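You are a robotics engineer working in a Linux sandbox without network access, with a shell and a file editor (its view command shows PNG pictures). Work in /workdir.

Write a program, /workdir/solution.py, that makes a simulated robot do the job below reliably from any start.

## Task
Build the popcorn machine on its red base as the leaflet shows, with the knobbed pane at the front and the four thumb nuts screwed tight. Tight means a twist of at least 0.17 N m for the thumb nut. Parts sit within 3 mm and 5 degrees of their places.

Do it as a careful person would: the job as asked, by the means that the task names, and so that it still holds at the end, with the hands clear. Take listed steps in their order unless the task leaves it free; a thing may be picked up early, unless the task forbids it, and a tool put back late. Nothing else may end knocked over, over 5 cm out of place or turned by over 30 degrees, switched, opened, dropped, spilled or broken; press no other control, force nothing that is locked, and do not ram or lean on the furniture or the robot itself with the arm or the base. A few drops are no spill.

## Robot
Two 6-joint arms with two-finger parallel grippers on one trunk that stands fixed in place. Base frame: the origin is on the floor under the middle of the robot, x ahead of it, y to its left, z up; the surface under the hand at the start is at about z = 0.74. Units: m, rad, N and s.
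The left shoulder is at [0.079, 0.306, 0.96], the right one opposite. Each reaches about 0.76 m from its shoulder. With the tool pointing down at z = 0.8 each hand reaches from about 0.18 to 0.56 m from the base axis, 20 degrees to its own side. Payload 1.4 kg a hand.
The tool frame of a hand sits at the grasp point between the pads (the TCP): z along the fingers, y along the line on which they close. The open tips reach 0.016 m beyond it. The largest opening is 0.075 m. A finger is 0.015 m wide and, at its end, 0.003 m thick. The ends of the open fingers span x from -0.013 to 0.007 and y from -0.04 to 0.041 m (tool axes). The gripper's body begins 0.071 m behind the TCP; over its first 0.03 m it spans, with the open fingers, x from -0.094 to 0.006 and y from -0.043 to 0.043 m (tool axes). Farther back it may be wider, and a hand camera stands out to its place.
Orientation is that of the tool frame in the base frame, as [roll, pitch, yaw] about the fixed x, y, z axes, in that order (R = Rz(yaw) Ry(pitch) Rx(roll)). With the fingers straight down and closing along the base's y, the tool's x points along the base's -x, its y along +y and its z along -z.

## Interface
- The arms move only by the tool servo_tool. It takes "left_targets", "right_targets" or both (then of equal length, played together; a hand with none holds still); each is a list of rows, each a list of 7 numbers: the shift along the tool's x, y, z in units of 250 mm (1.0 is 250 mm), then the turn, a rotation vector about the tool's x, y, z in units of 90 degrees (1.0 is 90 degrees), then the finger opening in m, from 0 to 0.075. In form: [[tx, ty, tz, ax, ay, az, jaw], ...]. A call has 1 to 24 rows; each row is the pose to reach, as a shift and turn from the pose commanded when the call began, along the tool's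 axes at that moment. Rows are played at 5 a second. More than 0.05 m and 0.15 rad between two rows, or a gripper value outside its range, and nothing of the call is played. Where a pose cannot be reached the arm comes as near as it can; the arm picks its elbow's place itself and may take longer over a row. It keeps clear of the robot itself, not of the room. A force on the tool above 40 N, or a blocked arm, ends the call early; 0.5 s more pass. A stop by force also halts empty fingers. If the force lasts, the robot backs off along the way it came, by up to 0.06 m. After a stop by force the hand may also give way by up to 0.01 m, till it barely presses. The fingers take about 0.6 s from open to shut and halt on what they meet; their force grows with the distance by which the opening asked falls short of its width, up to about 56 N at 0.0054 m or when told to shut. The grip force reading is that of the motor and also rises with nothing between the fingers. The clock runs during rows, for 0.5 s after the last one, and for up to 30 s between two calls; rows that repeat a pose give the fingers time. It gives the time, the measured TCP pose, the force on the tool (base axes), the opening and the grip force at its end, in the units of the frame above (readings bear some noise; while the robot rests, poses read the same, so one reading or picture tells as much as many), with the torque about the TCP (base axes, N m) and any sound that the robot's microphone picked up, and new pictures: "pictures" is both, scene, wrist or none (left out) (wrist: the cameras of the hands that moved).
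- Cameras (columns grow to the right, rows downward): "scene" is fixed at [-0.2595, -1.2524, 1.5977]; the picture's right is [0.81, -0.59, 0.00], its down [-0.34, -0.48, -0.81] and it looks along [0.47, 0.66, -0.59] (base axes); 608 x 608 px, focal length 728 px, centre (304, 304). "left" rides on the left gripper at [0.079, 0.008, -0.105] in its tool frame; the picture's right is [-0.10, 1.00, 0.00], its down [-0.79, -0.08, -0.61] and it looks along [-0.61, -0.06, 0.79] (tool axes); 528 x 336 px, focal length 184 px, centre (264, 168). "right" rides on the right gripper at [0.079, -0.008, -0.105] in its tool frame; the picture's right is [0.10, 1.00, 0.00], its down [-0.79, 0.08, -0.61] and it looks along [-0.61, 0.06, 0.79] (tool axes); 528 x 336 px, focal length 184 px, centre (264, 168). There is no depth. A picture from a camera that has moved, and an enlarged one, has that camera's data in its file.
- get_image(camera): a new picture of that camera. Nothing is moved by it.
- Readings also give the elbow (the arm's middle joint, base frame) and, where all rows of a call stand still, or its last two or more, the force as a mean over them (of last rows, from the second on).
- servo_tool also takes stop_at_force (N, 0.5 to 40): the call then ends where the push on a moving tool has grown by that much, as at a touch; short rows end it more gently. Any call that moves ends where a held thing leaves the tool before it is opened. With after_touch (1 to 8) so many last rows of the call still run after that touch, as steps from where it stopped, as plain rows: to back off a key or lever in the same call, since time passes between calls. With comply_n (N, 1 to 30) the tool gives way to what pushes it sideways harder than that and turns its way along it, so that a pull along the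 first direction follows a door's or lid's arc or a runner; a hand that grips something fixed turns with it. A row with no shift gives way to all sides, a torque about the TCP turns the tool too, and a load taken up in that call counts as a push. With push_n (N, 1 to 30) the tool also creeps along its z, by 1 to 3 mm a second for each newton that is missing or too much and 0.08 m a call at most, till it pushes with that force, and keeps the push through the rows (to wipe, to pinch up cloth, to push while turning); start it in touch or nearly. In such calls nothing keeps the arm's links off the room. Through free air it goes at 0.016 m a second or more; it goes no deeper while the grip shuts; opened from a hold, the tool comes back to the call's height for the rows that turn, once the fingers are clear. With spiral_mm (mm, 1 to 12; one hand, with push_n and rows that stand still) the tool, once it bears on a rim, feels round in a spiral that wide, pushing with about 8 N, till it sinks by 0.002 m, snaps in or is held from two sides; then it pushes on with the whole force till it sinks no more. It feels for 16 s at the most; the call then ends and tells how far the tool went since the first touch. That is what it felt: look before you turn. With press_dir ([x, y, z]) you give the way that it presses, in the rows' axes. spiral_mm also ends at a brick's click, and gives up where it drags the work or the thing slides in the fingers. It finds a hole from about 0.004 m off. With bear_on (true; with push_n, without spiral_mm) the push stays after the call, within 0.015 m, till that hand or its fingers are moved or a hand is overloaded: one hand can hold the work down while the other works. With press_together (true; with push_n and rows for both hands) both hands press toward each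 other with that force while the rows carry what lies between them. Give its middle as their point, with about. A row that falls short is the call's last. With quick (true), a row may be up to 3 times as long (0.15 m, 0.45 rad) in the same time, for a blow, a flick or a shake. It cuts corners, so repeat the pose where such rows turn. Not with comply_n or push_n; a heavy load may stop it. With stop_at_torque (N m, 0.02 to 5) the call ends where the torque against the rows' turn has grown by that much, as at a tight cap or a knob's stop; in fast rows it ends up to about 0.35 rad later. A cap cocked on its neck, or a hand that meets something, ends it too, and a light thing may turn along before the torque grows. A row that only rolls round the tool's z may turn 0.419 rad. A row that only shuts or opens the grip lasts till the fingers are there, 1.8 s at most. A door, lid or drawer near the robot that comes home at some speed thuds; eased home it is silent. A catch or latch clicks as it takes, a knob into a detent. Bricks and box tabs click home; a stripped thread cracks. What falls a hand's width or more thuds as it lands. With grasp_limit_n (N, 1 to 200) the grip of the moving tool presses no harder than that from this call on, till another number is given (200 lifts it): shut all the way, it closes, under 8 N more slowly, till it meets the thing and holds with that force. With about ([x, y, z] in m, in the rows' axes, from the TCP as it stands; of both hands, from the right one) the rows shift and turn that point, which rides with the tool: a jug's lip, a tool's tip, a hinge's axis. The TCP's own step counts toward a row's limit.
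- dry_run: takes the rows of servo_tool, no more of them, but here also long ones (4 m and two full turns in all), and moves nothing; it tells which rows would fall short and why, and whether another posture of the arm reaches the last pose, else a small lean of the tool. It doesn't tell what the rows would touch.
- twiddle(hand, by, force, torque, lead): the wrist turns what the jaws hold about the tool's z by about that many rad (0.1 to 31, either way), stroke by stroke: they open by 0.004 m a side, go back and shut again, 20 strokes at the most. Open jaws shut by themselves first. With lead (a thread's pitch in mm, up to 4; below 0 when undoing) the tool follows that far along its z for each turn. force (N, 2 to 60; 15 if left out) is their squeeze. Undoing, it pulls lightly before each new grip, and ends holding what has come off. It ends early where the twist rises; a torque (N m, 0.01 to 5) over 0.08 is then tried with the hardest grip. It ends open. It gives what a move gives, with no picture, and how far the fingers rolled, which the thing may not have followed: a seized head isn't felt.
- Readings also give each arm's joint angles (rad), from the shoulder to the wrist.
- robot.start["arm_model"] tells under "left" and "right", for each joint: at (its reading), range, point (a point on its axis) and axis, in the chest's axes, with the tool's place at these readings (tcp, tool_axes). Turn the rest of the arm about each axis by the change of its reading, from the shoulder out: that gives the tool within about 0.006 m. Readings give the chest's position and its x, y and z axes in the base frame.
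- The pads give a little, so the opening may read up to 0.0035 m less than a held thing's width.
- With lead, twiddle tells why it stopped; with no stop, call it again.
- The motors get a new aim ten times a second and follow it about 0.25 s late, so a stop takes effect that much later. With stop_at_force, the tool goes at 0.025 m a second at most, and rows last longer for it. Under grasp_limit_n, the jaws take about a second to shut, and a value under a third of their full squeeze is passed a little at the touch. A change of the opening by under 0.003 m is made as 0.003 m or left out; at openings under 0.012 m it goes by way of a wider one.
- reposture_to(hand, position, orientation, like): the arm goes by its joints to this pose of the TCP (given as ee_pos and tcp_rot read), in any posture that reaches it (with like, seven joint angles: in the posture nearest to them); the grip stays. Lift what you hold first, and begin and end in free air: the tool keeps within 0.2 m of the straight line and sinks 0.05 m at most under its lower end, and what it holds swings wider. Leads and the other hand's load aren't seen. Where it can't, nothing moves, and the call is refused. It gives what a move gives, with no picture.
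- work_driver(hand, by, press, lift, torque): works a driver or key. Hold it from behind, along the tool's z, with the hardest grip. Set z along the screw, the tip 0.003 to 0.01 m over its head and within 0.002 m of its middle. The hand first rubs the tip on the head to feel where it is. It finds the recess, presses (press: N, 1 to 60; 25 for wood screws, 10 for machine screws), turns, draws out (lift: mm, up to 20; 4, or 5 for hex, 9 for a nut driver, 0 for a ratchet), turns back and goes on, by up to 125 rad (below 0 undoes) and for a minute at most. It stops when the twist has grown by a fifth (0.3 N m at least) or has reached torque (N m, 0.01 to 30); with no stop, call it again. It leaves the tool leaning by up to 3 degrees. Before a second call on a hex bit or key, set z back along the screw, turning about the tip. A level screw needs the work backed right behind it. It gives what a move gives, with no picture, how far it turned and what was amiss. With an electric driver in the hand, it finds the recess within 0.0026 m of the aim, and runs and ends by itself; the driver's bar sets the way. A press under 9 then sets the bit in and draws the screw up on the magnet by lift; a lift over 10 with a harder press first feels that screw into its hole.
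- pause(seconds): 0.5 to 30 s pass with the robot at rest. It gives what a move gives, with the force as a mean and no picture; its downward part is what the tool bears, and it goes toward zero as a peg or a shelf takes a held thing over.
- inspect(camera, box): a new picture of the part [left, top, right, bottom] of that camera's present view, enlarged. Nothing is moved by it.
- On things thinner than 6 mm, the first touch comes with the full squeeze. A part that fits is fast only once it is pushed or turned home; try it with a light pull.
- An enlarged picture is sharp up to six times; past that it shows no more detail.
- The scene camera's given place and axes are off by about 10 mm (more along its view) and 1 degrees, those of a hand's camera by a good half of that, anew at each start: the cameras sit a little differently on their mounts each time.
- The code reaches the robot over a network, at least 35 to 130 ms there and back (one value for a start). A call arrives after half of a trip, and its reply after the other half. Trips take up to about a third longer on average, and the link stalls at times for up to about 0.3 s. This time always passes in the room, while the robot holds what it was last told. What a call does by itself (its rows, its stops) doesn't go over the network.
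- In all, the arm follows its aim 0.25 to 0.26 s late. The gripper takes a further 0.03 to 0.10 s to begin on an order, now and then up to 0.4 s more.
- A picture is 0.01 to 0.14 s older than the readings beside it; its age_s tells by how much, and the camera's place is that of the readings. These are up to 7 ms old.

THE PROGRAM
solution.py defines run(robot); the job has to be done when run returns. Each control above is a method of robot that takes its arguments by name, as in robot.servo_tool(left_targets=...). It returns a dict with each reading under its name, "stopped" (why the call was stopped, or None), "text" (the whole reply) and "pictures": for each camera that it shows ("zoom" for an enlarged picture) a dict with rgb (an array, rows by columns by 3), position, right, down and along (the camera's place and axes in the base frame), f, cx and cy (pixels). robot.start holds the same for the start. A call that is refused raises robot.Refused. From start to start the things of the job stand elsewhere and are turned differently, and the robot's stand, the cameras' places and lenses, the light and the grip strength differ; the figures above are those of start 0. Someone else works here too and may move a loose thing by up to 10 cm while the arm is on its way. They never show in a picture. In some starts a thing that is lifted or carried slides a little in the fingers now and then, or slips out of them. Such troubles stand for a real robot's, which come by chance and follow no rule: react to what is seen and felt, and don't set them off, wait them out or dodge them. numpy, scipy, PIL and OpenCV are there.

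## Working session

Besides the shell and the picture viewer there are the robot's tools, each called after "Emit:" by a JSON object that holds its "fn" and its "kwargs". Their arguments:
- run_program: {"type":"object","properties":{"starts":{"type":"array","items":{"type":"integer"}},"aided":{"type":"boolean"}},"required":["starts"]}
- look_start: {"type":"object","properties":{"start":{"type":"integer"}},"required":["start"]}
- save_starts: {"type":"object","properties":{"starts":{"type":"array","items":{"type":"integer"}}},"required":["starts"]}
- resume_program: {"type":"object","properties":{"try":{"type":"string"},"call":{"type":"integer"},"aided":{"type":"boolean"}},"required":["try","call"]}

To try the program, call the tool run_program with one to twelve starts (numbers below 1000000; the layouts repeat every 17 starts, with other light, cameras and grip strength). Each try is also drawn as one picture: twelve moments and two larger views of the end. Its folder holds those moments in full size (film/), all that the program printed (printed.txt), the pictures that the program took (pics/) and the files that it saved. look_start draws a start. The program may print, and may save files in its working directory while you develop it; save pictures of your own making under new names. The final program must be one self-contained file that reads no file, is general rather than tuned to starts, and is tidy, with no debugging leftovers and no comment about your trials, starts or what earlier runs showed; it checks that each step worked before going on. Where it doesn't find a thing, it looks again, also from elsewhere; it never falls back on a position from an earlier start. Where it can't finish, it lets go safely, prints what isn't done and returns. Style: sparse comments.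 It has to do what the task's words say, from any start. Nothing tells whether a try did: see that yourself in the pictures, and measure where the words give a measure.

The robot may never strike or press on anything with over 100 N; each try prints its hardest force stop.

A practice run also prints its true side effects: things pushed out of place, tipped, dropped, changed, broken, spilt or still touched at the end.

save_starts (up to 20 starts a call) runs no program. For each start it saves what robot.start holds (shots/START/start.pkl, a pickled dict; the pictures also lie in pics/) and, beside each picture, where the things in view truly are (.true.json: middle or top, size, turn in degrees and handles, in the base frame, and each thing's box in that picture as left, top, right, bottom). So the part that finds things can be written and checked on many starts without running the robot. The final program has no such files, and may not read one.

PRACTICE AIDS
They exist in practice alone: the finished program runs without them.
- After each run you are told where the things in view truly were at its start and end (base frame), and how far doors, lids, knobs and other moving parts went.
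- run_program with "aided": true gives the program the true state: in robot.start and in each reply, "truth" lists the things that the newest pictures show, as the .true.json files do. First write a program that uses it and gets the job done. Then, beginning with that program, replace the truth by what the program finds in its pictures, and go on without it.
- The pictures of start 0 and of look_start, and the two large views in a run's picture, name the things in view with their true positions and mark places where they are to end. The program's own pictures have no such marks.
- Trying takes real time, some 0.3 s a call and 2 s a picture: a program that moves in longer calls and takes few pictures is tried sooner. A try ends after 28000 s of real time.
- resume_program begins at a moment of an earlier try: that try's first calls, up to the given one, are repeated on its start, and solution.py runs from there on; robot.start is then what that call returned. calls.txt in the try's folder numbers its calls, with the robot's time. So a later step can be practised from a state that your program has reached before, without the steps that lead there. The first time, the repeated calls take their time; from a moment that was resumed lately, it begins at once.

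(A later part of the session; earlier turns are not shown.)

```bash
cd /workdir && cat src/40_arm.py src/64_kinds.py src/70_scene.py
```

```text
# ---------------------------------------------------------------- one arm

OPEN = 0.075
STIFFNESS = np.array([80, 80, 80, 10, 10, 10])
DEADBAND = np.array([5.5, 10.5, 8, 6, 5, 8]) * 1e-3
GIVE = np.array([0, 0.8, 1.1, 4, 3.5, 0]) * 1e-3
BEND = np.array([0.08, 0.07, 0.09, 0.04, 0.035, 0.03])
SAG = np.array([10, 45, 35, 80, 80, 50]) * 1e-3
LASH = np.array([1.9, 0, 0, 0, 0, 1.1]) * 1e-3


class Arm:
    """Moves one arm by its joints and keeps the difference between read and true angles."""

    def __init__(self, robot, name):
        self.robot, self.name, self.side = robot, name, 1 if name == 'left' else -1
        self.aim, self.bias = None, np.zeros(3)
        self.read(robot.start)
        self.given_mount = inv(self.read_pose) @ self.camera_of(robot.start['pictures'][name])
        self.mount, self.offset, self.give = self.given_mount, np.zeros(6), GIVE
        self.aim, self.in_step = self.q, False
        self.sag = np.zeros(6)
        self.jaw, self.held, self.grey = OPEN, None, np.full(3, 95.0)

    @staticmethod
    def camera_of(data):
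        return pose(data['position'], Rotation.from_matrix(np.c_[data['right'], data['down'], data['along']]).as_matrix())

    def read(self, reply):
        angles = Rotation.from_euler('xyz', reply[self.name + '_tcp_rot'])
        self.read_pose = pose(reply[self.name + '_ee_pos'], angles.as_matrix())
        self.take(pose(self.bias) @ self.read_pose)
        self.gap, self.torque = reply[self.name + '_finger_gap'], reply[self.name + '_ft_torque']

    def take(self, T):
        self.q = inverse(T, self.side)[0]
        if self.aim is not None:
            lag = self.aim - self.q
            self.q -= LASH * np.tanh(lag / 0.002) + BEND * (lag - lag.clip(-DEADBAND, DEADBAND))

    def error(self, q):
        return self.offset + self.give * weight_torque(q, self.side)

    def pose(self, q=None):
        q = self.q if q is None else q
        return forward(q + self.error(q), self.side)

    def joints(self, T):
        """The readings at which the tool truly has these poses, and the room left to the limits."""
        q, room = inverse(T, self.side)
        q = q - self.error(q)
        return q, np.minimum(room, np.minimum(q - LOW, HIGH - q).min(-1))

    def photo(self, box=None):
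        if box is None:
            data = self.robot.get_image(camera=self.name)['pictures'][self.name]
        else:
            data = self.robot.inspect(camera=self.name, box=[float(v) for v in box])['pictures']['zoom']
        T = self.camera_of(data) @ inv(self.given_mount)
        self.bias = (T - self.read_pose)[:3, 3].clip(-0.002, 0.002)
        self.take(T)
        return Picture(data, self)

    def pixels(self, points, q=None):
        """Where points lie in the camera's whole view, and how far ahead of it."""
        lens = self.robot.start['pictures'][self.name]
        local = apply(inv(self.pose(q) @ self.mount), points)
        return lens['f'] * local[..., :2] / np.maximum(local[..., 2:], MM) + (lens['cx'], lens['cy']), local[..., 2]

    def view_size(self):
        return np.array(self.robot.start['pictures'][self.name]['rgb'].shape[1::-1])

    def close_up(self, points, most=5.0):
        size = self.view_size()
        pixels = self.pixels(points)[0].clip(0, size)
        low, high = pixels.min(0), pixels.max(0)
        span = size * np.clip(((high - low + 16) / size).max(), 1 / most, 1)
        corner = ((low + high - span) / 2).clip(0, size - span)
        return self.photo([*corner, *(corner + span)])

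    def resync(self, q=None):
        """Give the arm an absolute aim, since its rows are all relative to the last one."""
        q = (self.q if q is None else q).clip(LOW + 0.02, HIGH - 0.02)
        T, s = forward(q, self.side), -self.side
        like = [s * q[0], q[1], 0, q[2], q[3], s * q[4] + PI / 2, s * q[5]]
        try:
            reply = self.robot.reposture_to(hand=self.name, position=T[:3, 3].tolist(), like=[float(a) for a in like],
                                            orientation=Rotation.from_matrix(T[:3, :3]).as_euler('xyz').tolist())
        except self.robot.Refused:
            return
        self.aim, self.in_step = q, not reply['stopped']
        self.read(reply)

    def rows_between(self, first, last):
        T = forward(np.linspace(first, last, 7), self.side)
        steps = diff(T[1:], T[:-1])
        return 6 * max(norm(steps[:, :3], axis=1).max() / 0.047, norm(steps[:, 3:], axis=1).max() / 0.142)

    def send(self, aims, jaw=None, **options):
        """Play joint aims, a row each; long steps are split. False if the arm did not get through."""
        self.jaw = self.jaw if jaw is None else float(np.clip(jaw, 0, OPEN))
        rows = [self.aim]
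        for aim in np.clip(aims, LOW + 0.005, HIGH - 0.005):
            rows += list(np.linspace(rows[-1], aim, 2 + int(self.rows_between(rows[-1], aim)))[1:])
        for first in range(1, len(rows), 24):
            batch = np.array(rows[first:first + 24])
            steps = diff(inv(forward(self.aim, self.side)) @ forward(batch, self.side), np.eye(4))
            table = np.c_[steps[:, :3] / 0.25, steps[:, 3:] / (PI / 2), [self.jaw] * len(batch)]
            reply = self.robot.servo_tool(**{self.name + '_targets': table.tolist()}, **options)
            self.aim = batch[-1]
            self.read(reply)
            through = not reply['stopped'] and not any(key.startswith(self.name + ' hand') for key in reply)
            if not through:
                self.aim, self.in_step = self.q, False
            if self.held and self.gap < self.held.kind.least:
                thing, self.held, self.sag = self.held, None, 0 * self.sag
                thing.put(thing.pose())
                thing.dropped = True
                raise Lost(thing)
            if not through:
                return False
        return True

    def glide(self, path, speed=1.0):
        """Follow joint waypoints, easing into and out of each leg."""
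        rows, start = [], self.aim
        for goal in np.asarray(path) + self.sag:
            pace = np.r_[0.4, np.ones(int(1.09 * self.rows_between(start, goal) / speed)), 0.4]
            rows += list(start + (np.cumsum(pace) / pace.sum())[:, None] * (goal - start))
            start = goal
        return self.send(rows + rows[-1:])

    def levers(self, q, at):
        """Joint torques for a unit force along each axis, at a point that rides with the tool."""
        J = jacobian(q, self.side)
        return J[..., :3] + np.cross(J[..., 3:], (forward(q, self.side)[..., :3, :3] @ at)[..., None, :])

    def steer(self, poses, force=0 * Z, at=0 * Z, **options):
        """Follow tool poses, a row each, leading each joint through its friction and bearing on with the force."""
        path, way, mark, aims = self.joints(np.reshape(poses, (-1, 4, 4)))[0], np.zeros(6), self.q, []
        for q, push in zip(path, np.broadcast_to(force, (len(path), 3))):
            moved = abs(q - mark) > 0.001
            way, mark = np.where(moved, np.sign(q - mark), way), np.where(moved, q, mark)
            aims.append(q + self.sag + way * DEADBAND + self.levers(q, at) @ push / STIFFNESS)
        return self.send(aims, **options)

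    def line(self, goal, step=0.012, **options):
        far = diff(goal, self.pose())
        return self.steer(between(self.pose(), goal, 2 + int(max(norm(far[:3]), norm(far[3:]) * 0.2) / step)), **options)

    def reach(self, goal, tolerance=0.002, step=0.012):
        """Go straight to a pose in free air, learning how much the arm sags."""
        sag = self.sag
        for attempt in range(3):
            if not self.line(goal, step):
                break
            miss = self.joints(goal)[0] - self.q
            if norm(diff(goal, self.pose())[:3]) > 0.008 and attempt:
                break
            self.sag = (self.sag + miss ** 3 / (miss ** 2 + 0.005 ** 2)).clip(-SAG, SAG)
            if norm(diff(goal, self.pose()) * (1, 1, 1, 0.2, 0.2, 0.2)) < tolerance:
                return
        if norm(diff(goal, self.pose()) * (1, 1, 1, 0.2, 0.2, 0.2)) > tolerance + 0.004:
            self.sag = sag
            raise Trouble('the %s arm is held back' % self.name)

    def force(self, at=0 * Z):
        """The force that the tool exerts, from how far the soft joints are held back."""
        weight = 1 / (DEADBAND * STIFFNESS)
        return np.linalg.lstsq(self.levers(self.q, at) * weight[:, None], (self.aim - self.q - self.sag) / DEADBAND, rcond=None)[0]

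    def grip(self, jaw, rows=4, **options):
        return self.send([self.aim] * rows, jaw, **options)


# ---------------------------------------------------------------- the parts and where to grip them

def degrees(first, last, step):
    return np.radians(np.arange(first, last + 1e-6, step))


def round_grips(z, tilts):
    heading, tilt = grid(degrees(0, 345, 15), tilts)
    return tool(z * MM * Z, heading, tilt), 0.3 * abs(tilt - 0.15)


def flat_grips(points, tilts, headings=(0, PI)):
    index, heading, tilt = grid(range(len(points)), headings, tilts)
    points = np.array(points, float)[index.astype(int)]
    return tool(points[:, :3] * MM, heading, tilt), points[:, 3] + 0.3 * abs(tilt - 0.1)


def wall_grips(radius, z, angles, tilts, cost=0.0):
    poses, costs = flat_grips([(0, radius, z, cost)], tilts)
    return (upright((0, 0, 0), angles)[:, None] @ poses).reshape(-1, 4, 4), np.tile(costs, len(angles))


def joined(*families):
    return tuple(np.concatenate(column) for column in zip(*families))


class Kind:
    """A shape, its level that shows best from above, and grips with their costs and the width they close on."""

    def __init__(self, shape, level, width, grips, floor=0.0, squeeze=200):
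        self.shape, self.level, self.width, self.floor = shape, level * MM, width * MM, floor * MM
        self.grips, self.costs = grips
        self.opening, self.least = min(self.width + 0.018, OPEN), max(self.width - 0.0065, 0.0008)
        self.squeeze, self.passable = squeeze, level > 60 and width < 5


def plate_grips(a, z, lower):
    """Grips on the top edge of an upright plate, and on its sides at these heights."""
    top = [(x, 0, z, abs(x) / 250) for x in np.linspace(12 - a / 2, a / 2 - 12, 7)]
    sides = [flat_grips([(x, 0, low, 0.4) for low in lower], degrees(45, 105, 15), [heading])
             for x, heading in ((10 - a / 2, 0), (a / 2 - 10, PI))]
    return joined(flat_grips(top, degrees(-30, 70, 10)), *sides)


def pane_kind(a, knob=False):
    return Kind(pane_shape(a, knob), 129, 3, plate_grips(a, 119, (70, 95, 115)))


def socket_grips():
    walls = [([(i * 94.1, j * 65, -8, 0) for i, j in CORNERS], (-PI / 2, PI / 2)), ([(i * 80, j * 79.1, -8, 0) for i, j in CORNERS], (0, PI))]
    poses, costs = joined(*(flat_grips(points, degrees(14, 34, 10), headings) for points, headings in walls))
    return poses @ pose((-0.0005, 0, -0.016)), costs


TILTS = degrees(-20, 50, 10)
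KINDS = {
    'base': Kind(base_shape(), 50, 7.8, socket_grips(), floor=50),
    'pan': Kind(pan_shape(), 20, 3, joined(wall_grips(47.5, 22, np.array([0, PI]), TILTS),
                                           wall_grips(62.5, 22, np.array([1, 3]) * PI / 2, TILTS, 0.2))),
    'heater': Kind(heater_shape(), 22, 51, round_grips(20, TILTS)),
    'pot': Kind(pot_shape(), 48, 4, wall_grips(42.5, 48, degrees(0, 345, 15), TILTS)),
    'stirrer': Kind(stirrer_shape(), 8, 18, round_grips(29, TILTS)),
    'lid': Kind(lid_shape(), 7, 21, round_grips(31, TILTS)),
    'post': Kind(post_shape(), 157, 20, flat_grips([(0, 0, z, abs(z - 130) / 500) for z in (70, 100, 130, 150)],
                                                   degrees(-30, 100, 10), degrees(0, 270, 90))),
    'narrow pane': pane_kind(118),
    'wide pane': pane_kind(148),
    'knobbed pane': pane_kind(148, True),
    'roof': Kind(roof_shape(), 8, 16, flat_grips([(x, -10, 27, abs(x) / 100) for x in (-20, 0, 20)], TILTS)),
    'nut': Kind(nut_shape(), 14, 24.6, round_grips(19.5, TILTS)),
    'cup': Kind(cup_shape(), 42, 40, round_grips(44, TILTS), squeeze=12),
    'sign': Kind(sign_shape(), 62, 4, plate_grips(110, 56, [48])),
}
RACKS = (
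    ('pane rack', pane_rack(), 0.134, [('sign', (0, 0, 13)), ('knobbed pane', (0, 50, 5)), ('narrow pane', (0, 100, 5)),
                                       ('narrow pane', (0, 150, 5)), ('wide pane', (0, 200, 5))]),
    ('post rack', post_rack(), 0.163, [('post', (0, y, 6)) for y in (-90, -30, 30, 90)]),
)


# ---------------------------------------------------------------- learning the scene

def viewpoints(arm, target, distance, heading, pitch, roll):
    """Tool poses from which the camera sees the target beside the fingers."""
    R = tool(np.zeros(3), heading, pitch, roll)[..., :3, :3]
    return pose(target - R @ (-np.sin(0.3), 0, np.cos(0.3)) * distance[:, None] - R @ arm.mount[:3, 3], R)


def bearing(arm, point):
    return np.arctan2(*(point - shoulder(arm.side))[1::-1])


class Scene(World):
    """Calibrates the arms and finds the parts."""

    def add(self, name, T):
        thing = Thing(name, KINDS[name].shape, T)
        thing.kind = KINDS[name]
        self.things.append(thing)
        return thing

    def named(self, name):
        return [thing for thing in self.things if thing.name == name]

    def rest(self, arm):
        q = inverse(tool(shoulder(arm.side) + (0.12, 0.2 * arm.side, 0.1), 1.03 * arm.side, 0.5), arm.side)[0]
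        if norm(q - arm.q) > 0.1:
            self.travel(arm, q)

    def sweep(self, arm, shift=0.0):
        """Pictures of the table from above, on this arm's side."""
        pictures, (width, height) = [], arm.view_size()
        if arm.jaw < OPEN and not arm.held:
            arm.grip(OPEN)
        for heading in np.array((-0.15, -0.9) if arm is self.left else (-0.7, -0.1, 0.55)) + shift:
            for r, z, pitch in ((0.26, 1.0, 0.05), (0.32, 1.1, 0.45)):
                p = shoulder(arm.side) * (1, 1, 0) + turn(2, heading) @ (r, 0, z)
                T = tool(p + np.arange(0, 0.12, 0.02)[:, None] * Z, heading, pitch + np.arange(6) * 0.12)
                q, room = inverse(T, arm.side)
                usable = np.flatnonzero((room > 0.03) & (self.clearance(arm, q, OPEN) > 0.025))
                if len(usable):
                    self.travel(arm, q[usable[0]])
                    pictures += [arm.photo([left * width, 0, (left + 0.5) * width, height / 2]) for left in (0.04, 0.46)]
        return pictures

    def finger_pictures(self, arm):
        width, height = arm.view_size()
        pictures = []
        for jaw in (0, OPEN):
            arm.grip(jaw, 7)
            pictures.append(arm.photo([0.3 * width, 0.3 * height, 0.7 * width, 0.7 * height]))
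        return pictures

    def circle_round(self, arm, T, count=10):
        """Pictures of the base from postures that differ as much as they can."""
        draw, target = self.random.uniform, T[:3, 3]
        q, room = arm.joints(viewpoints(arm, target, draw(0.24, 0.42, 3000), bearing(arm, target) + draw(-1.3, 1.3, 3000),
                                        draw(-0.2, 0.9, 3000), draw(-2, 2, 3000)))
        q = q[room > 0.15][:300]
        q = q[self.clearance(arm, q, OPEN) > 0.03]
        chosen, pictures = list(q[:1]), []
        while 0 < len(chosen) < count:
            chosen.append(q[norm((q[:, None] - chosen) * (3, 1, 1, 1, 1.3, 0.7), axis=2).min(1).argmax()])
        while chosen:
            try:
                self.travel(arm, chosen.pop(int(norm(arm.q - chosen, axis=1).argmin())))
                pictures.append(arm.close_up(target + grid((-0.12, 0.12), (-0.12, 0.12), (-0.02, 0.02)).T))
            except Trouble:
                continue
        self.rest(arm)
        return pictures

    def calibrate(self, T, mounts):
        """Work out both arms' errors from views of the base; gives the base's pose and those views."""
        arms, shape = [self.left, self.right], KINDS['base'].shape
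        pictures = [picture for arm in arms for picture in self.circle_round(arm, T)]
        for spread, reach in ((spread_of(20, 40), 100), (spread_of(4, 10), 30), (spread_of(3, 10), 15)):
            sightings = []
            for picture in pictures:
                picture.place()
                seen, score, information, _ = fit([(shape, picture, hand_screen(picture))], T, spread, reach)
                if score > 0.5:
                    sightings.append((picture, seen, information))
            if len(sightings) < 6:
                raise Trouble('the base was not seen often enough')
            T, misfits = solve_arms(arms, mounts, sightings, T, self.table)
        if min(sum(p.arm is arm and m < 6 for (p, _, _), m in zip(sightings, misfits)) for arm in arms) < 7:
            raise Trouble('the views of the base disagree')
        return T, pictures

    def facing(self, T, pictures):
        """The base's pose, turned so that the label is at its front."""
        redness = []
        for way in (1, -1):
            points, scores = apply(T, grid((-70, -40, 30, 75), [-83.5 * way], (-10, -36)).T * MM), [0.5]
            for picture in pictures:
                picture.place()
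                if unit(picture.T[:3, 3] - points.mean(0)) @ T[:3, 1] * way < -0.15:
                    seen = picture.shows(points, hand_screen(picture))
                    scores += list(colour_scores(picture, picture.project(points)[None])[0, seen, 0])
            redness.append(np.mean(scores))
        return T @ upright((0, 0, 0), PI * (redness[0] > redness[1]))

    def learn(self):
        arms, mounts = (self.left, self.right), {}
        self.things = [Thing('unseen', Shape().block(700, 1800, 0, 190), pose((0.6, 0, self.table)))]
        for arm in arms:
            self.rest(arm)
        for attempt in range(3):
            pictures = []
            for arm in arms:
                own = self.sweep(arm, 0.15 * attempt * (-1) ** attempt)
                arm.grey, pictures = table_grey(own, self.table), pictures + own
                mount, score = find_mount(self.finger_pictures(arm))
                if score > 0.6:
                    arm.mount = mounts[arm] = mount
                self.rest(arm)
            unseen, self.things = self.things, []
            try:
                found = Survey(self, [p for p in pictures if p.arm is self.right]).find(KINDS['base'], ROUGH)
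                self.things = unseen
                T, views = self.calibrate(found[0][1], mounts)
                self.table, self.things = T[2, 3] - BASE_TOP, []
                self.base = self.add('base', self.facing(T, pictures + views))
                self.take_stock(Survey(self, pictures))
                return
            except Trouble as trouble:
                print('Looking again:', trouble)
                self.things = unseen
        raise Trouble('not all parts were found')

    def take_stock(self, survey):
        for name, rack, level, slots in RACKS:
            whole = Shape(rack.period).add(rack)
            for kind, at in slots:
                whole.add(KINDS[kind].shape, pose(np.array(at) * MM))
            score, T = survey.find(Kind(whole, level / MM, 0, (None, None)))[0]
            if score < 0.2:
                raise Trouble('the %s was not found' % name)
            self.things.append(Thing(name, rack, T))
            for kind, at in slots:
                self.add(kind, T @ pose(np.array(at) * MM))
        self.fence_leaflet(survey)
        for name in ('roof', 'pan', 'pot', 'lid', 'heater', 'cup', 'stirrer', 'nut', 'nut', 'nut', 'nut'):
            score, T = survey.find(KINDS[name])[0]
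            if score < 0.25:
                raise Trouble('the %s was not found' % name)
            self.add(name, T)
        parts = [thing for thing in self.things if thing.kind]
        self.table_edge = min(apply(part.pose(), part.shape.hull)[:, 0].min() for part in parts) - 0.01

    def fence_leaflet(self, survey):
        """The leaflet on its stand shows as a large, pale, printed patch at the back."""
        layers = survey.map(0.008)
        pale = (layers[..., 2 + COLOURS.index('cream')] > 0.7) & (survey.cells[..., 0] > 0.55)
        pale = cv2.morphologyEx(cv2.morphologyEx(np.uint8(pale), cv2.MORPH_OPEN, np.ones((3, 3))), cv2.MORPH_CLOSE, np.ones((9, 9)))
        count, labels, stats, _ = cv2.connectedComponentsWithStats(pale)
        patches = [labels == k for k in range(1, count) if stats[k, cv2.CC_STAT_AREA] * CELL ** 2 > 0.012 and stats[k, cv2.CC_STAT_WIDTH] * CELL > 0.25]
        for patch in sorted(patches, key=lambda patch: -norm(layers[patch, :2], axis=1).sum()):
            points = survey.cells[patch]
            front, (right, left) = np.percentile(points[:, 0], 2), np.percentile(points[:, 1], (1, 99))
            fence = Thing('leaflet', Shape(), pose((front, (left + right) / 2, self.table)))
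            for k in range(4):
                fence.shape.block(200, (left - right) / MM, 0, 70 + 60 * k, (100 + 25 * k, 0))
            log('leaflet', fence.pose()[:3, 3] * 1000, round(norm(layers[patch, :2], axis=1).sum()), min(fence.distance(thing.points()).min() for thing in self.things))
            if min(fence.distance(thing.points()).min() for thing in self.things) > 0:
                return self.things.append(fence)
```

```bash
cd /workdir && cat src/76_moving.py && cat dev/t45.py && grep -n "def nut\|def post\|class Shape\|    def " src/20_shapes.py
```

```text
# ---------------------------------------------------------------- bringing things within reach

TRAIL = 0.19


def ball_gap(first, second):
    return (cdist(first[0], second[0]) - first[1][:, None] - second[1]).min()


@functools.cache
def hand_gaps(kind):
    """Least distance between the hands, for each pair of a left and a right grip on the same thing."""
    left, right = hand_balls(kind.opening, 1), hand_balls(kind.opening, -1)
    theirs = apply(kind.grips, right[:, :3]).reshape(-1, 3)
    return np.array([((cdist(mine, theirs) - left[:, 3:]).min(0).reshape(-1, len(right)) - right[:, 3]).min(1)
                     for mine in apply(kind.grips, left[:, :3])])


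class Moving(Handling):
    """Chooses grips, passes parts from hand to hand and draws heavy things nearer."""

    def take_costs(self, arm, thing, wanted=0.0):
        """For each grip, the cost of taking the thing from where it is."""
        kind = thing.kind
        if isinstance(thing.carrier, Arm):
            apart = norm(diff(kind.grips, inv(thing.local)) * (1, 1, 1, 0.1, 0.1, 0.1), axis=1)
            return np.where((apart == apart.min()) & (arm is thing.carrier), 0, np.inf)
        runs = taking(thing.pose(), kind.grips)
        costs = self.effort(arm, runs) + kind.costs + self.random.uniform(0, self.doubt, len(runs))
        usable = np.isfinite(costs + wanted)
        costs[usable] += self.crowding(arm, runs[usable, :3], kind.opening, [thing] * (thing is self.base))
        return costs

    def give_costs(self, thing, goals, depth, wanted=0.0):
        """For each grip, the cost of fitting the thing with the right hand, and the best of the goals."""
        kind = thing.kind
        runs = giving(self.base.pose() @ goals[:, None], kind.grips, depth)
        rough = self.effort(self.right, runs) + kind.costs
        costs = np.full(rough.shape, np.inf)
        best = cheapest(rough + wanted, 600)
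        for k in set(best[0]):
            mine = best[1][best[0] == k]
            ghost, jaw = Thing(thing.name, thing.shape, goals[k], self.base), kind.width + 0.01
            costs[k, mine] = rough[k, mine] + np.maximum(self.crowding(self.right, runs[k, mine, :2], jaw, [thing]),
                                                         self.crowding(self.right, runs[k, mine, 2:], jaw, [thing], [ghost]))
        return costs.min(0), goals[costs.argmin(0)]

    def fetch(self, thing, goals, depth, dislike=0.0):
        """Get the thing into the right hand, held so that it can be fitted; gives the goal to use."""
        kind, right = thing.kind, self.right
        for relays in range(3):
            take = self.take_costs(right, thing)
            give, goal = self.give_costs(thing, goals, depth, take + dislike)
            give = give + dislike
            cost, grips, meetings = (take + give).min(), [(take + give).argmin()], []
            log('direct', thing.name, cost.round(2))
            if cost > 1.6 + relays + self.doubt + 9 * (thing.carrier is self.base):
                ideal, ideal_goal = self.give_costs(thing, goals, depth, dislike)
                ideal = ideal + dislike
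                plan = self.plan_passes(thing, take, ideal) if kind.passable else self.plan_relay(thing, ideal)
                if plan and plan[0] < cost + 0.6:
                    if not kind.passable:
                        self.relay(thing, *plan[1:])
                        continue
                    (cost, grips, meetings), goal = plan, ideal_goal
            if not np.isfinite(cost):
                break
            lift = depth + 0.02 if thing.carrier is self.base else LIFT
            self.pick(self.left if len(meetings) == 1 else right, thing, kind.grips[grips[0]], lift)
            for grip, meeting in zip(grips[1:], meetings):
                self.hand_over(thing, meeting, kind.grips[grip])
            return goal[grips[-1]]
        raise Trouble('the %s could not be brought within reach' % thing.name)

    def plan_passes(self, thing, take_right, give):
        """Cost, grips and meeting poses for getting a thing to the right hand by way of the left."""
        kind, arms = thing.kind, (self.left, self.right)
        x, y, z, yaw, roll = grid((0.33, 0.42), (-0.02, 0.07), (0.23, 0.3), degrees(0, 340, 20), (-PI / 2, 0, PI / 2))
        meetings = pose(np.c_[x, y, self.table + z], turn(2, yaw) @ turn(0, roll)) @ up(-kind.level / 2)
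        points = apply(meetings, thing.shape.hull)
        meetings = meetings[np.min([other.distance(points).min(1) for other in self.things if other is not thing], 0) > 0.035]
        left, right = (np.float32(self.effort(arm, taking(meetings[:, None], kind.grips)[..., (0, 2), :, :])) for arm in arms)
        gaps, take_left, checked = hand_gaps(kind), self.take_costs(self.left, thing), {}
        pairs = np.array([(column[:, None] + right).min(0) for column in left.T]) + kind.costs[:, None]
        pairs = 0.5 * pairs + np.where(gaps > 0.01, (0.006 + 0.02 * self.doubt) / gaps.clip(0.001), np.inf)

        def meet(i, j):
            for m in cheapest(left[:, i] + right[:, j], 25)[0]:
                angles = [arm.joints(run[:3])[0] for arm, run in zip(arms, taking(meetings[m], kind.grips[[i, j]]))]
                balls = [[arm_balls(q + arm.error(q), arm.side, kind.opening) for q in run] for arm, run in zip(arms, angles)]
                if (min(ball_gap(balls[0][a], balls[1][b]) for a, b in ((2, 2), (2, 1), (1, 2), (2, 0), (0, 2))) > 0.01
                        and min(self.clearance(arm, q, kind.opening, [thing], partner=False).min() for arm, q in zip(arms, angles)) > 0.025):
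                    return meetings[m]
            pairs[i, j] = np.inf

        for _ in range(60):
            second_hand = (pairs + take_right).min(1) + 0.5
            total = np.minimum(take_left, second_hand)[:, None] + pairs + give
            i, j = np.unravel_index(total.argmin(), total.shape)
            if not np.isfinite(total[i, j]):
                break
            steps = [(i, (pairs[i] + take_right).argmin())] * int(second_hand[i] < take_left[i]) + [(i, j)]
            checked.update({pair: meet(*pair) for pair in steps if pair not in checked})
            if all(checked[pair] is not None for pair in steps):
                log('pass', total[i, j].round(2), [(round(gaps[p] * 1000), checked[p][:3, 3] * 1000, kind.grips[p[0]][:3, 3] * 1000, kind.grips[p[0]][:3, 2], kind.grips[p[1]][:3, 3] * 1000, kind.grips[p[1]][:3, 2]) for p in steps])
                return total[i, j], [pair[1] for pair in steps[:-1]] + [i, j], [checked[pair] for pair in steps]
        return None

    def hand_over(self, thing, meeting, grip):
        giver = thing.carrier
        taker = self.other(giver)
        self.travel(giver, giver.joints(meeting @ inv(thing.local))[0])
        giver.reach(meeting @ inv(thing.local), 0.005)
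        self.grasp(taker, thing, grip)
        self.let_go(giver)
        self.rest(giver)

    def plan_relay(self, thing, give, keep_off=()):
        """Cost, arm, grip and free place for setting a thing down where the right hand can take it well."""
        kind, draw, plans = thing.kind, self.random.uniform, []
        radius = norm(thing.shape.hull[:, :2], axis=1).max()
        points = np.c_[draw(self.table_edge + radius + 0.01, 0.62, 6000), draw(-0.7, 0.15, 6000), [self.table + 0.01] * 6000]
        room = np.min([other.distance(points) for other in (*self.things, *keep_off) if other is not thing], 0) - radius
        (free,) = cheapest(np.where(room > 0.014, draw(size=6000), np.inf), 1500)
        spots = upright(points[free] - 0.01 * Z, draw(-PI, PI, len(free)))
        (seconds,) = cheapest(give + draw(0, 0.15, len(give)), 24)
        onward = (self.effort(self.right, taking(spots[:, None], kind.grips[seconds])[..., 2:, :, :]) + give[seconds]).min(1, initial=np.inf)
        spots, rough = spots[np.isfinite(onward)], (onward + 0.01 / room[free].clip(0, 0.05))[np.isfinite(onward)]
        for arm in (self.right, self.left):
            take = self.take_costs(arm, thing)
            (firsts,) = cheapest(take + draw(0, 0.15, len(take)), 16)
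            runs = taking(spots[:, None], kind.grips[firsts])
            costs = self.effort(arm, runs[..., ::2, :, :]) + take[firsts] + rough[:, None]
            for s, k in zip(*cheapest(costs, 60)):
                plans.append((costs[s, k] + self.crowding(arm, runs[s, k:k + 1], kind.opening, [thing])[0], arm, kind.grips[firsts[k]], spots[s]))
        for cost, arm, grip, spot in sorted(plans, key=lambda plan: plan[0])[:30]:
            runs, ghost = taking(spot, kind.grips[seconds]), Thing(thing.name, thing.shape, spot)
            if np.isfinite(cost + (self.effort(self.right, runs) + self.crowding(self.right, runs[:, :3], kind.opening, [thing], [ghost])).min()):
                log('relay', thing.name, arm.name, cost.round(2), spot[:3, 3] * 1000, grip[:3, 3] * 1000, grip[:3, 2])
                return cost, arm, grip, spot
        return None

    def relay(self, thing, arm, grip, spot):
        self.pick(arm, thing, grip)
        self.set_down(arm, spot)

    def misplacement(self, T):
        """How far a pose of the base is from those at which the right arm can do all the work; under 1 will do."""
        offset = T[..., :2, 3] - shoulder(-1)[:2]
        askew = abs(wrap(yaw_of(T) - np.arctan2(offset[..., 1], offset[..., 0])))
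        lane = norm(T[..., None, :2, 3] - self.lane(), axis=-1).min(-1, initial=1)
        return np.max([abs(abs(askew - PI / 2) - PI / 4) / 0.2, 0.75 * (askew < PI / 2), abs(norm(offset, axis=-1) - 0.345) / 0.05,
                       (self.table_edge + 0.115 - T[..., 0, 3]) / 0.045, (0.21 - lane) / 0.04], 0)

    def lane(self):
        """Places that the right arm has to pass to take panes that the left cannot reach."""
        points = np.zeros((0, 2))
        for thing in self.things:
            if thing.kind and thing.kind.passable and thing.carrier is None:
                runs = taking(thing.pose(), thing.kind.grips)
                if self.effort(self.left, runs).min() > 1:
                    wrist = apply(runs[self.effort(self.right, runs).argmin(), 0], -TIP)
                    points = np.r_[points, np.linspace(shoulder(-1), wrist, 20)[:, :2]]
        return points

    def plan_drag(self, count=4000, steps=24):
        """A grip on the base, and the poses through which it trails behind the hand."""
        base, arm, draw = self.base, self.right, self.random.uniform
        riders = [thing for thing in self.things if thing is base or thing.carrier is base]
        take = self.take_costs(arm, base)
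        if not np.isfinite(take).any():
            raise Trouble('the base is out of reach')
        chosen = self.random.choice(cheapest(take, 12)[0], count)
        grips = base.kind.grips[chosen]
        hitch = grips[:, :3, 3] * (1, 1, 0)
        length, swing = draw(0.03, 0.45, count), np.linspace(draw(-1.7, 1.7, count), draw(-1.7, 1.7, count), steps).T
        yaw = yaw_of(base.pose()) + np.c_[0 * length, np.cumsum(np.sin(swing), 1) * length[:, None] / steps / TRAIL]
        way = yaw[:, :-1] + np.arctan2(hitch[:, 1], hitch[:, 0])[:, None] + swing
        walked = np.cumsum(np.dstack([np.cos(way), np.sin(way), 0 * way]), 1) * length[:, None, None] / steps
        hand = apply(base.pose(), hitch)[:, None] + np.concatenate([0 * walked[:, :1], walked], 1)
        paths = upright(hand, yaw) @ pose(-hitch)[:, None]
        costs = 1.5 * self.misplacement(paths[:, -1]).clip(0.25) + length + 0.2 * (swing ** 2).mean(1) + 0.5 * take[chosen]
        (best,) = cheapest(costs, 150)
        paths, grips, costs = paths[best], grips[best], costs[best]
        costs += 0.5 * self.effort(arm, paths[:, ::3] @ grips[:, None]) + 20 * (self.table_edge + 0.07 - paths[..., 0, 3].min(1)).clip(0)
        loose = [thing for thing in self.things if thing.name in ('nut', 'cup')]
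        gaps = {thing: self.footprint_gap(paths, thing) for thing in self.things if thing not in riders}
        for thing, gap in gaps.items():
            costs += 0.25 * (gap < 0.025) if thing in loose else (0.025 - gap[:]).clip(0) * 30 + 3 * (gap < min(0.004, self.footprint_gap(paths[:1, :1], thing)[0] - 0.001))
        (best,) = cheapest(costs, 25)
        runs = paths[best, ::4] @ grips[best, None]
        lead = pose(0.05 * unit((runs[:, -1] - runs[:, -2])[:, :3, 3])) @ runs[:, -1]
        costs = costs[best] + 0.5 * self.crowding(arm, runs, 0.008, riders + loose)
        costs += np.minimum(self.crowding(arm, lead[:, None], 0.008, self.things), 0.6)
        if not np.isfinite(costs).any():
            raise Trouble('no way was found to draw the base nearer')
        k = best[costs.argmin()]
        log('drag plan', costs.min().round(2), paths[k, -1][:3, 3] * 1000, self.misplacement(paths[k, -1]), [(t.name, (g[k] * 1000).round()) for t, g in gaps.items() if g[k] < 0.03])
        return grips[k], paths[k], [thing for thing in loose if gaps[thing][k] < 0.025]

    def footprint_gap(self, paths, thing):
        """For each path of the base, how near it comes to the thing, seen from above."""
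        points = np.unique((thing.points()[::6, :2] / 0.004).round(), axis=0) * 0.004
        local = abs(apply(inv(paths[:, ::2]), np.c_[points, 0 * points[:, 0]])[..., :2]) - (0.098, 0.089)
        return (norm(local.clip(0), axis=-1) + local.max(-1).clip(None, 0)).min((1, 2))

    def drag(self, grip, path):
        """Pinch the wall of a socket, take part of the weight and draw the base along."""
        arm, base, at = self.right, self.base, 0.012 * Z
        self.grasp(arm, base, grip)
        tools = up(0.002) @ path @ inv(path[0]) @ arm.pose()
        along = np.r_[0, np.cumsum(norm(np.diff(tools[:, :3, 3], axis=0), axis=1))]
        pull, done = np.zeros(3), 0
        for stroke in range(int(along[-1] / 0.015) + 8):
            done += norm(tools[done:done + 12, :2, 3] - arm.pose()[:2, 3], axis=1).argmin()
            twist = diff(arm.pose(), tools[done])[5]
            log('drag', done, pull, (diff(arm.pose(), tools[done]) * 1000), arm.gap)
            if along[-1] - along[done] < 0.004 or abs(twist) > 0.2 or arm.gap < 0.004:
                break
            pull = arm.force(at) * (1, 1, 0)
            pull = pull * min(1, 17 / (norm(pull) + 1e-6)) + Z * min(4 + 3 * stroke, 9)
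            ahead = np.searchsorted(along, along[done] + 0.022).clip(0, len(along) - 1)
            if not arm.steer(between(tools[done], tools[ahead], 5), pull, at):
                break
        arm.steer([arm.pose()] * 4, pull * np.linspace(0.75, 0, 4)[:, None], at)
        T = base.pose()
        self.let_go(arm)
        base.put(upright((*T[:2, 3], path[0, 2, 3]), yaw_of(T)))

    def bring_base(self):
        for _ in range(6):
            if self.misplacement(self.base.pose()) < 1:
                return
            grip, path, in_the_way = self.plan_drag()
            for thing in in_the_way:
                plan = self.plan_relay(thing, thing.kind.costs, [Thing('way', Shape().block(230, 210, -50, 0), T) for T in path[::4]])
                if plan:
                    self.relay(thing, *plan[1:])
            self.drag(grip, path)
            self.view(self.right, self.base, self.base.points(), 0.26)
            if not self.look(self.right, self.base, 4 * NUDGED):
                raise Lost(self.base)
            log('base', self.base.pose()[:3, 3] * 1000, self.misplacement(self.base.pose()), diff(self.base.pose(), path[-1]) * 1000)
        raise Trouble('the base could not be drawn nearer')


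exec(open('/workdir/dev/fake.py').read())
import re
np.set_printoptions(precision=1,suppress=True)
def stud(d=5.9,z1=7.3,top=3.8,h=9,z0=0):
    return Shape().cone(d,z0,d,z1).cone(d,z1,top,h).ring(top,h).ring(d,z0).paint('steel',circle(d,4)).paint('steel',circle(2,h,4))
obs=[];ims=[]
for s in (17,19,20,22):
    run='031_start%d'%s;L=open('runs/%s/log.txt'%run).read().split('\n')
    for step in (14,15):
        i=next(i for i,l in enumerate(L) if 'STEP %d'%step in l)
        for cam in 'rl':
            k=next(l.split()[2] for l in L[i:] if ' post/'+cam in l).split('_')[1]
            n,T,prior,sc,views=loadfit(run,k);prior=upright(apply(prior,(0,0,.165)));sh=stud()
            v=[(sh,p,hand_screen(p,.0015)) for _,p,scr in views[1:]]
            T,score=fit(v,prior,spread_of((2.5,2.5,2),3),50)[:2];print(s,step,cam,round(score,2),round(colour_match(v[0],T),2),diff(T,prior)*1000)
            obs.append([T,[({},p,s_) for _,p,s_ in v],[.003]*3+[.003]*3])
r=fitdims(stud,defaults(stud),obs,R=(4,3,3,3),free=['z1','top','h']);print(r)
sh=stud(**{k:v for k,v in (r[0] if isinstance(r,tuple) else r).items()}) if 0 else stud()
for T,vs,_ in obs:
    p=vs[0][1];u,v=p.project(apply(T,(0,0,.005)));h=p.f/apply(inv(p.T),T[:3,3])[2]*.009;M=np.array([[-96/h,0,96+u*96/h],[0,-96/h,96+v*96/h]])
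    im=cv2.warpAffine(p.rgb,M,(192,192),flags=cv2.INTER_CUBIC)
    for q in edge_points(sh,T,p,(),3)[1]: x,y=M@[*q,1];cv2.circle(im,(int(x),int(y)),1,(0,255,255),-1)
    ims.append(im)
cv2.imwrite('tmp/x.png',np.vstack([np.hstack(ims[k:k+8]) for k in (0,8)])[...,::-1])
3:class Shape:
6:    def __init__(self, period=0.0):
15:    def path(self, points, closed=False):
21:    def rect(self, a, b, z, at=(0, 0)):
24:    def ring(self, d, z, at=(0, 0)):
27:    def solid(self, planes, points, opaque=True):
34:    def block(self, a, b, z0, z1, at=(0, 0), opaque=True):
39:    def box(self, a, b, z0, z1, at=(0, 0)):
44:    def outline(self, d0, z0, d1, z1, at=(0, 0)):
48:    def drum(self, d0, z0, d1, z1, at=(0, 0)):
54:    def cone(self, d0, z0, d1, z1, at=(0, 0)):
57:    def tube(self, d, wall, z0, z1):
63:    def paint(self, colour, points):
68:    def add(self, other, T=np.eye(4), edges=True):
80:    def segments(self, eye):
90:    def hides(self, points, eye, grow):
98:    def distance(self, points):
167:def post_shape(a=20, h=157, groove=4.3, deep=5, top=174, stud=6):
196:def nut_shape(d=24.6, z0=4, z1=14.3, collar=17, h=17.8):
210:def post_rack(a=44, b=230, h=26, y=0):
```

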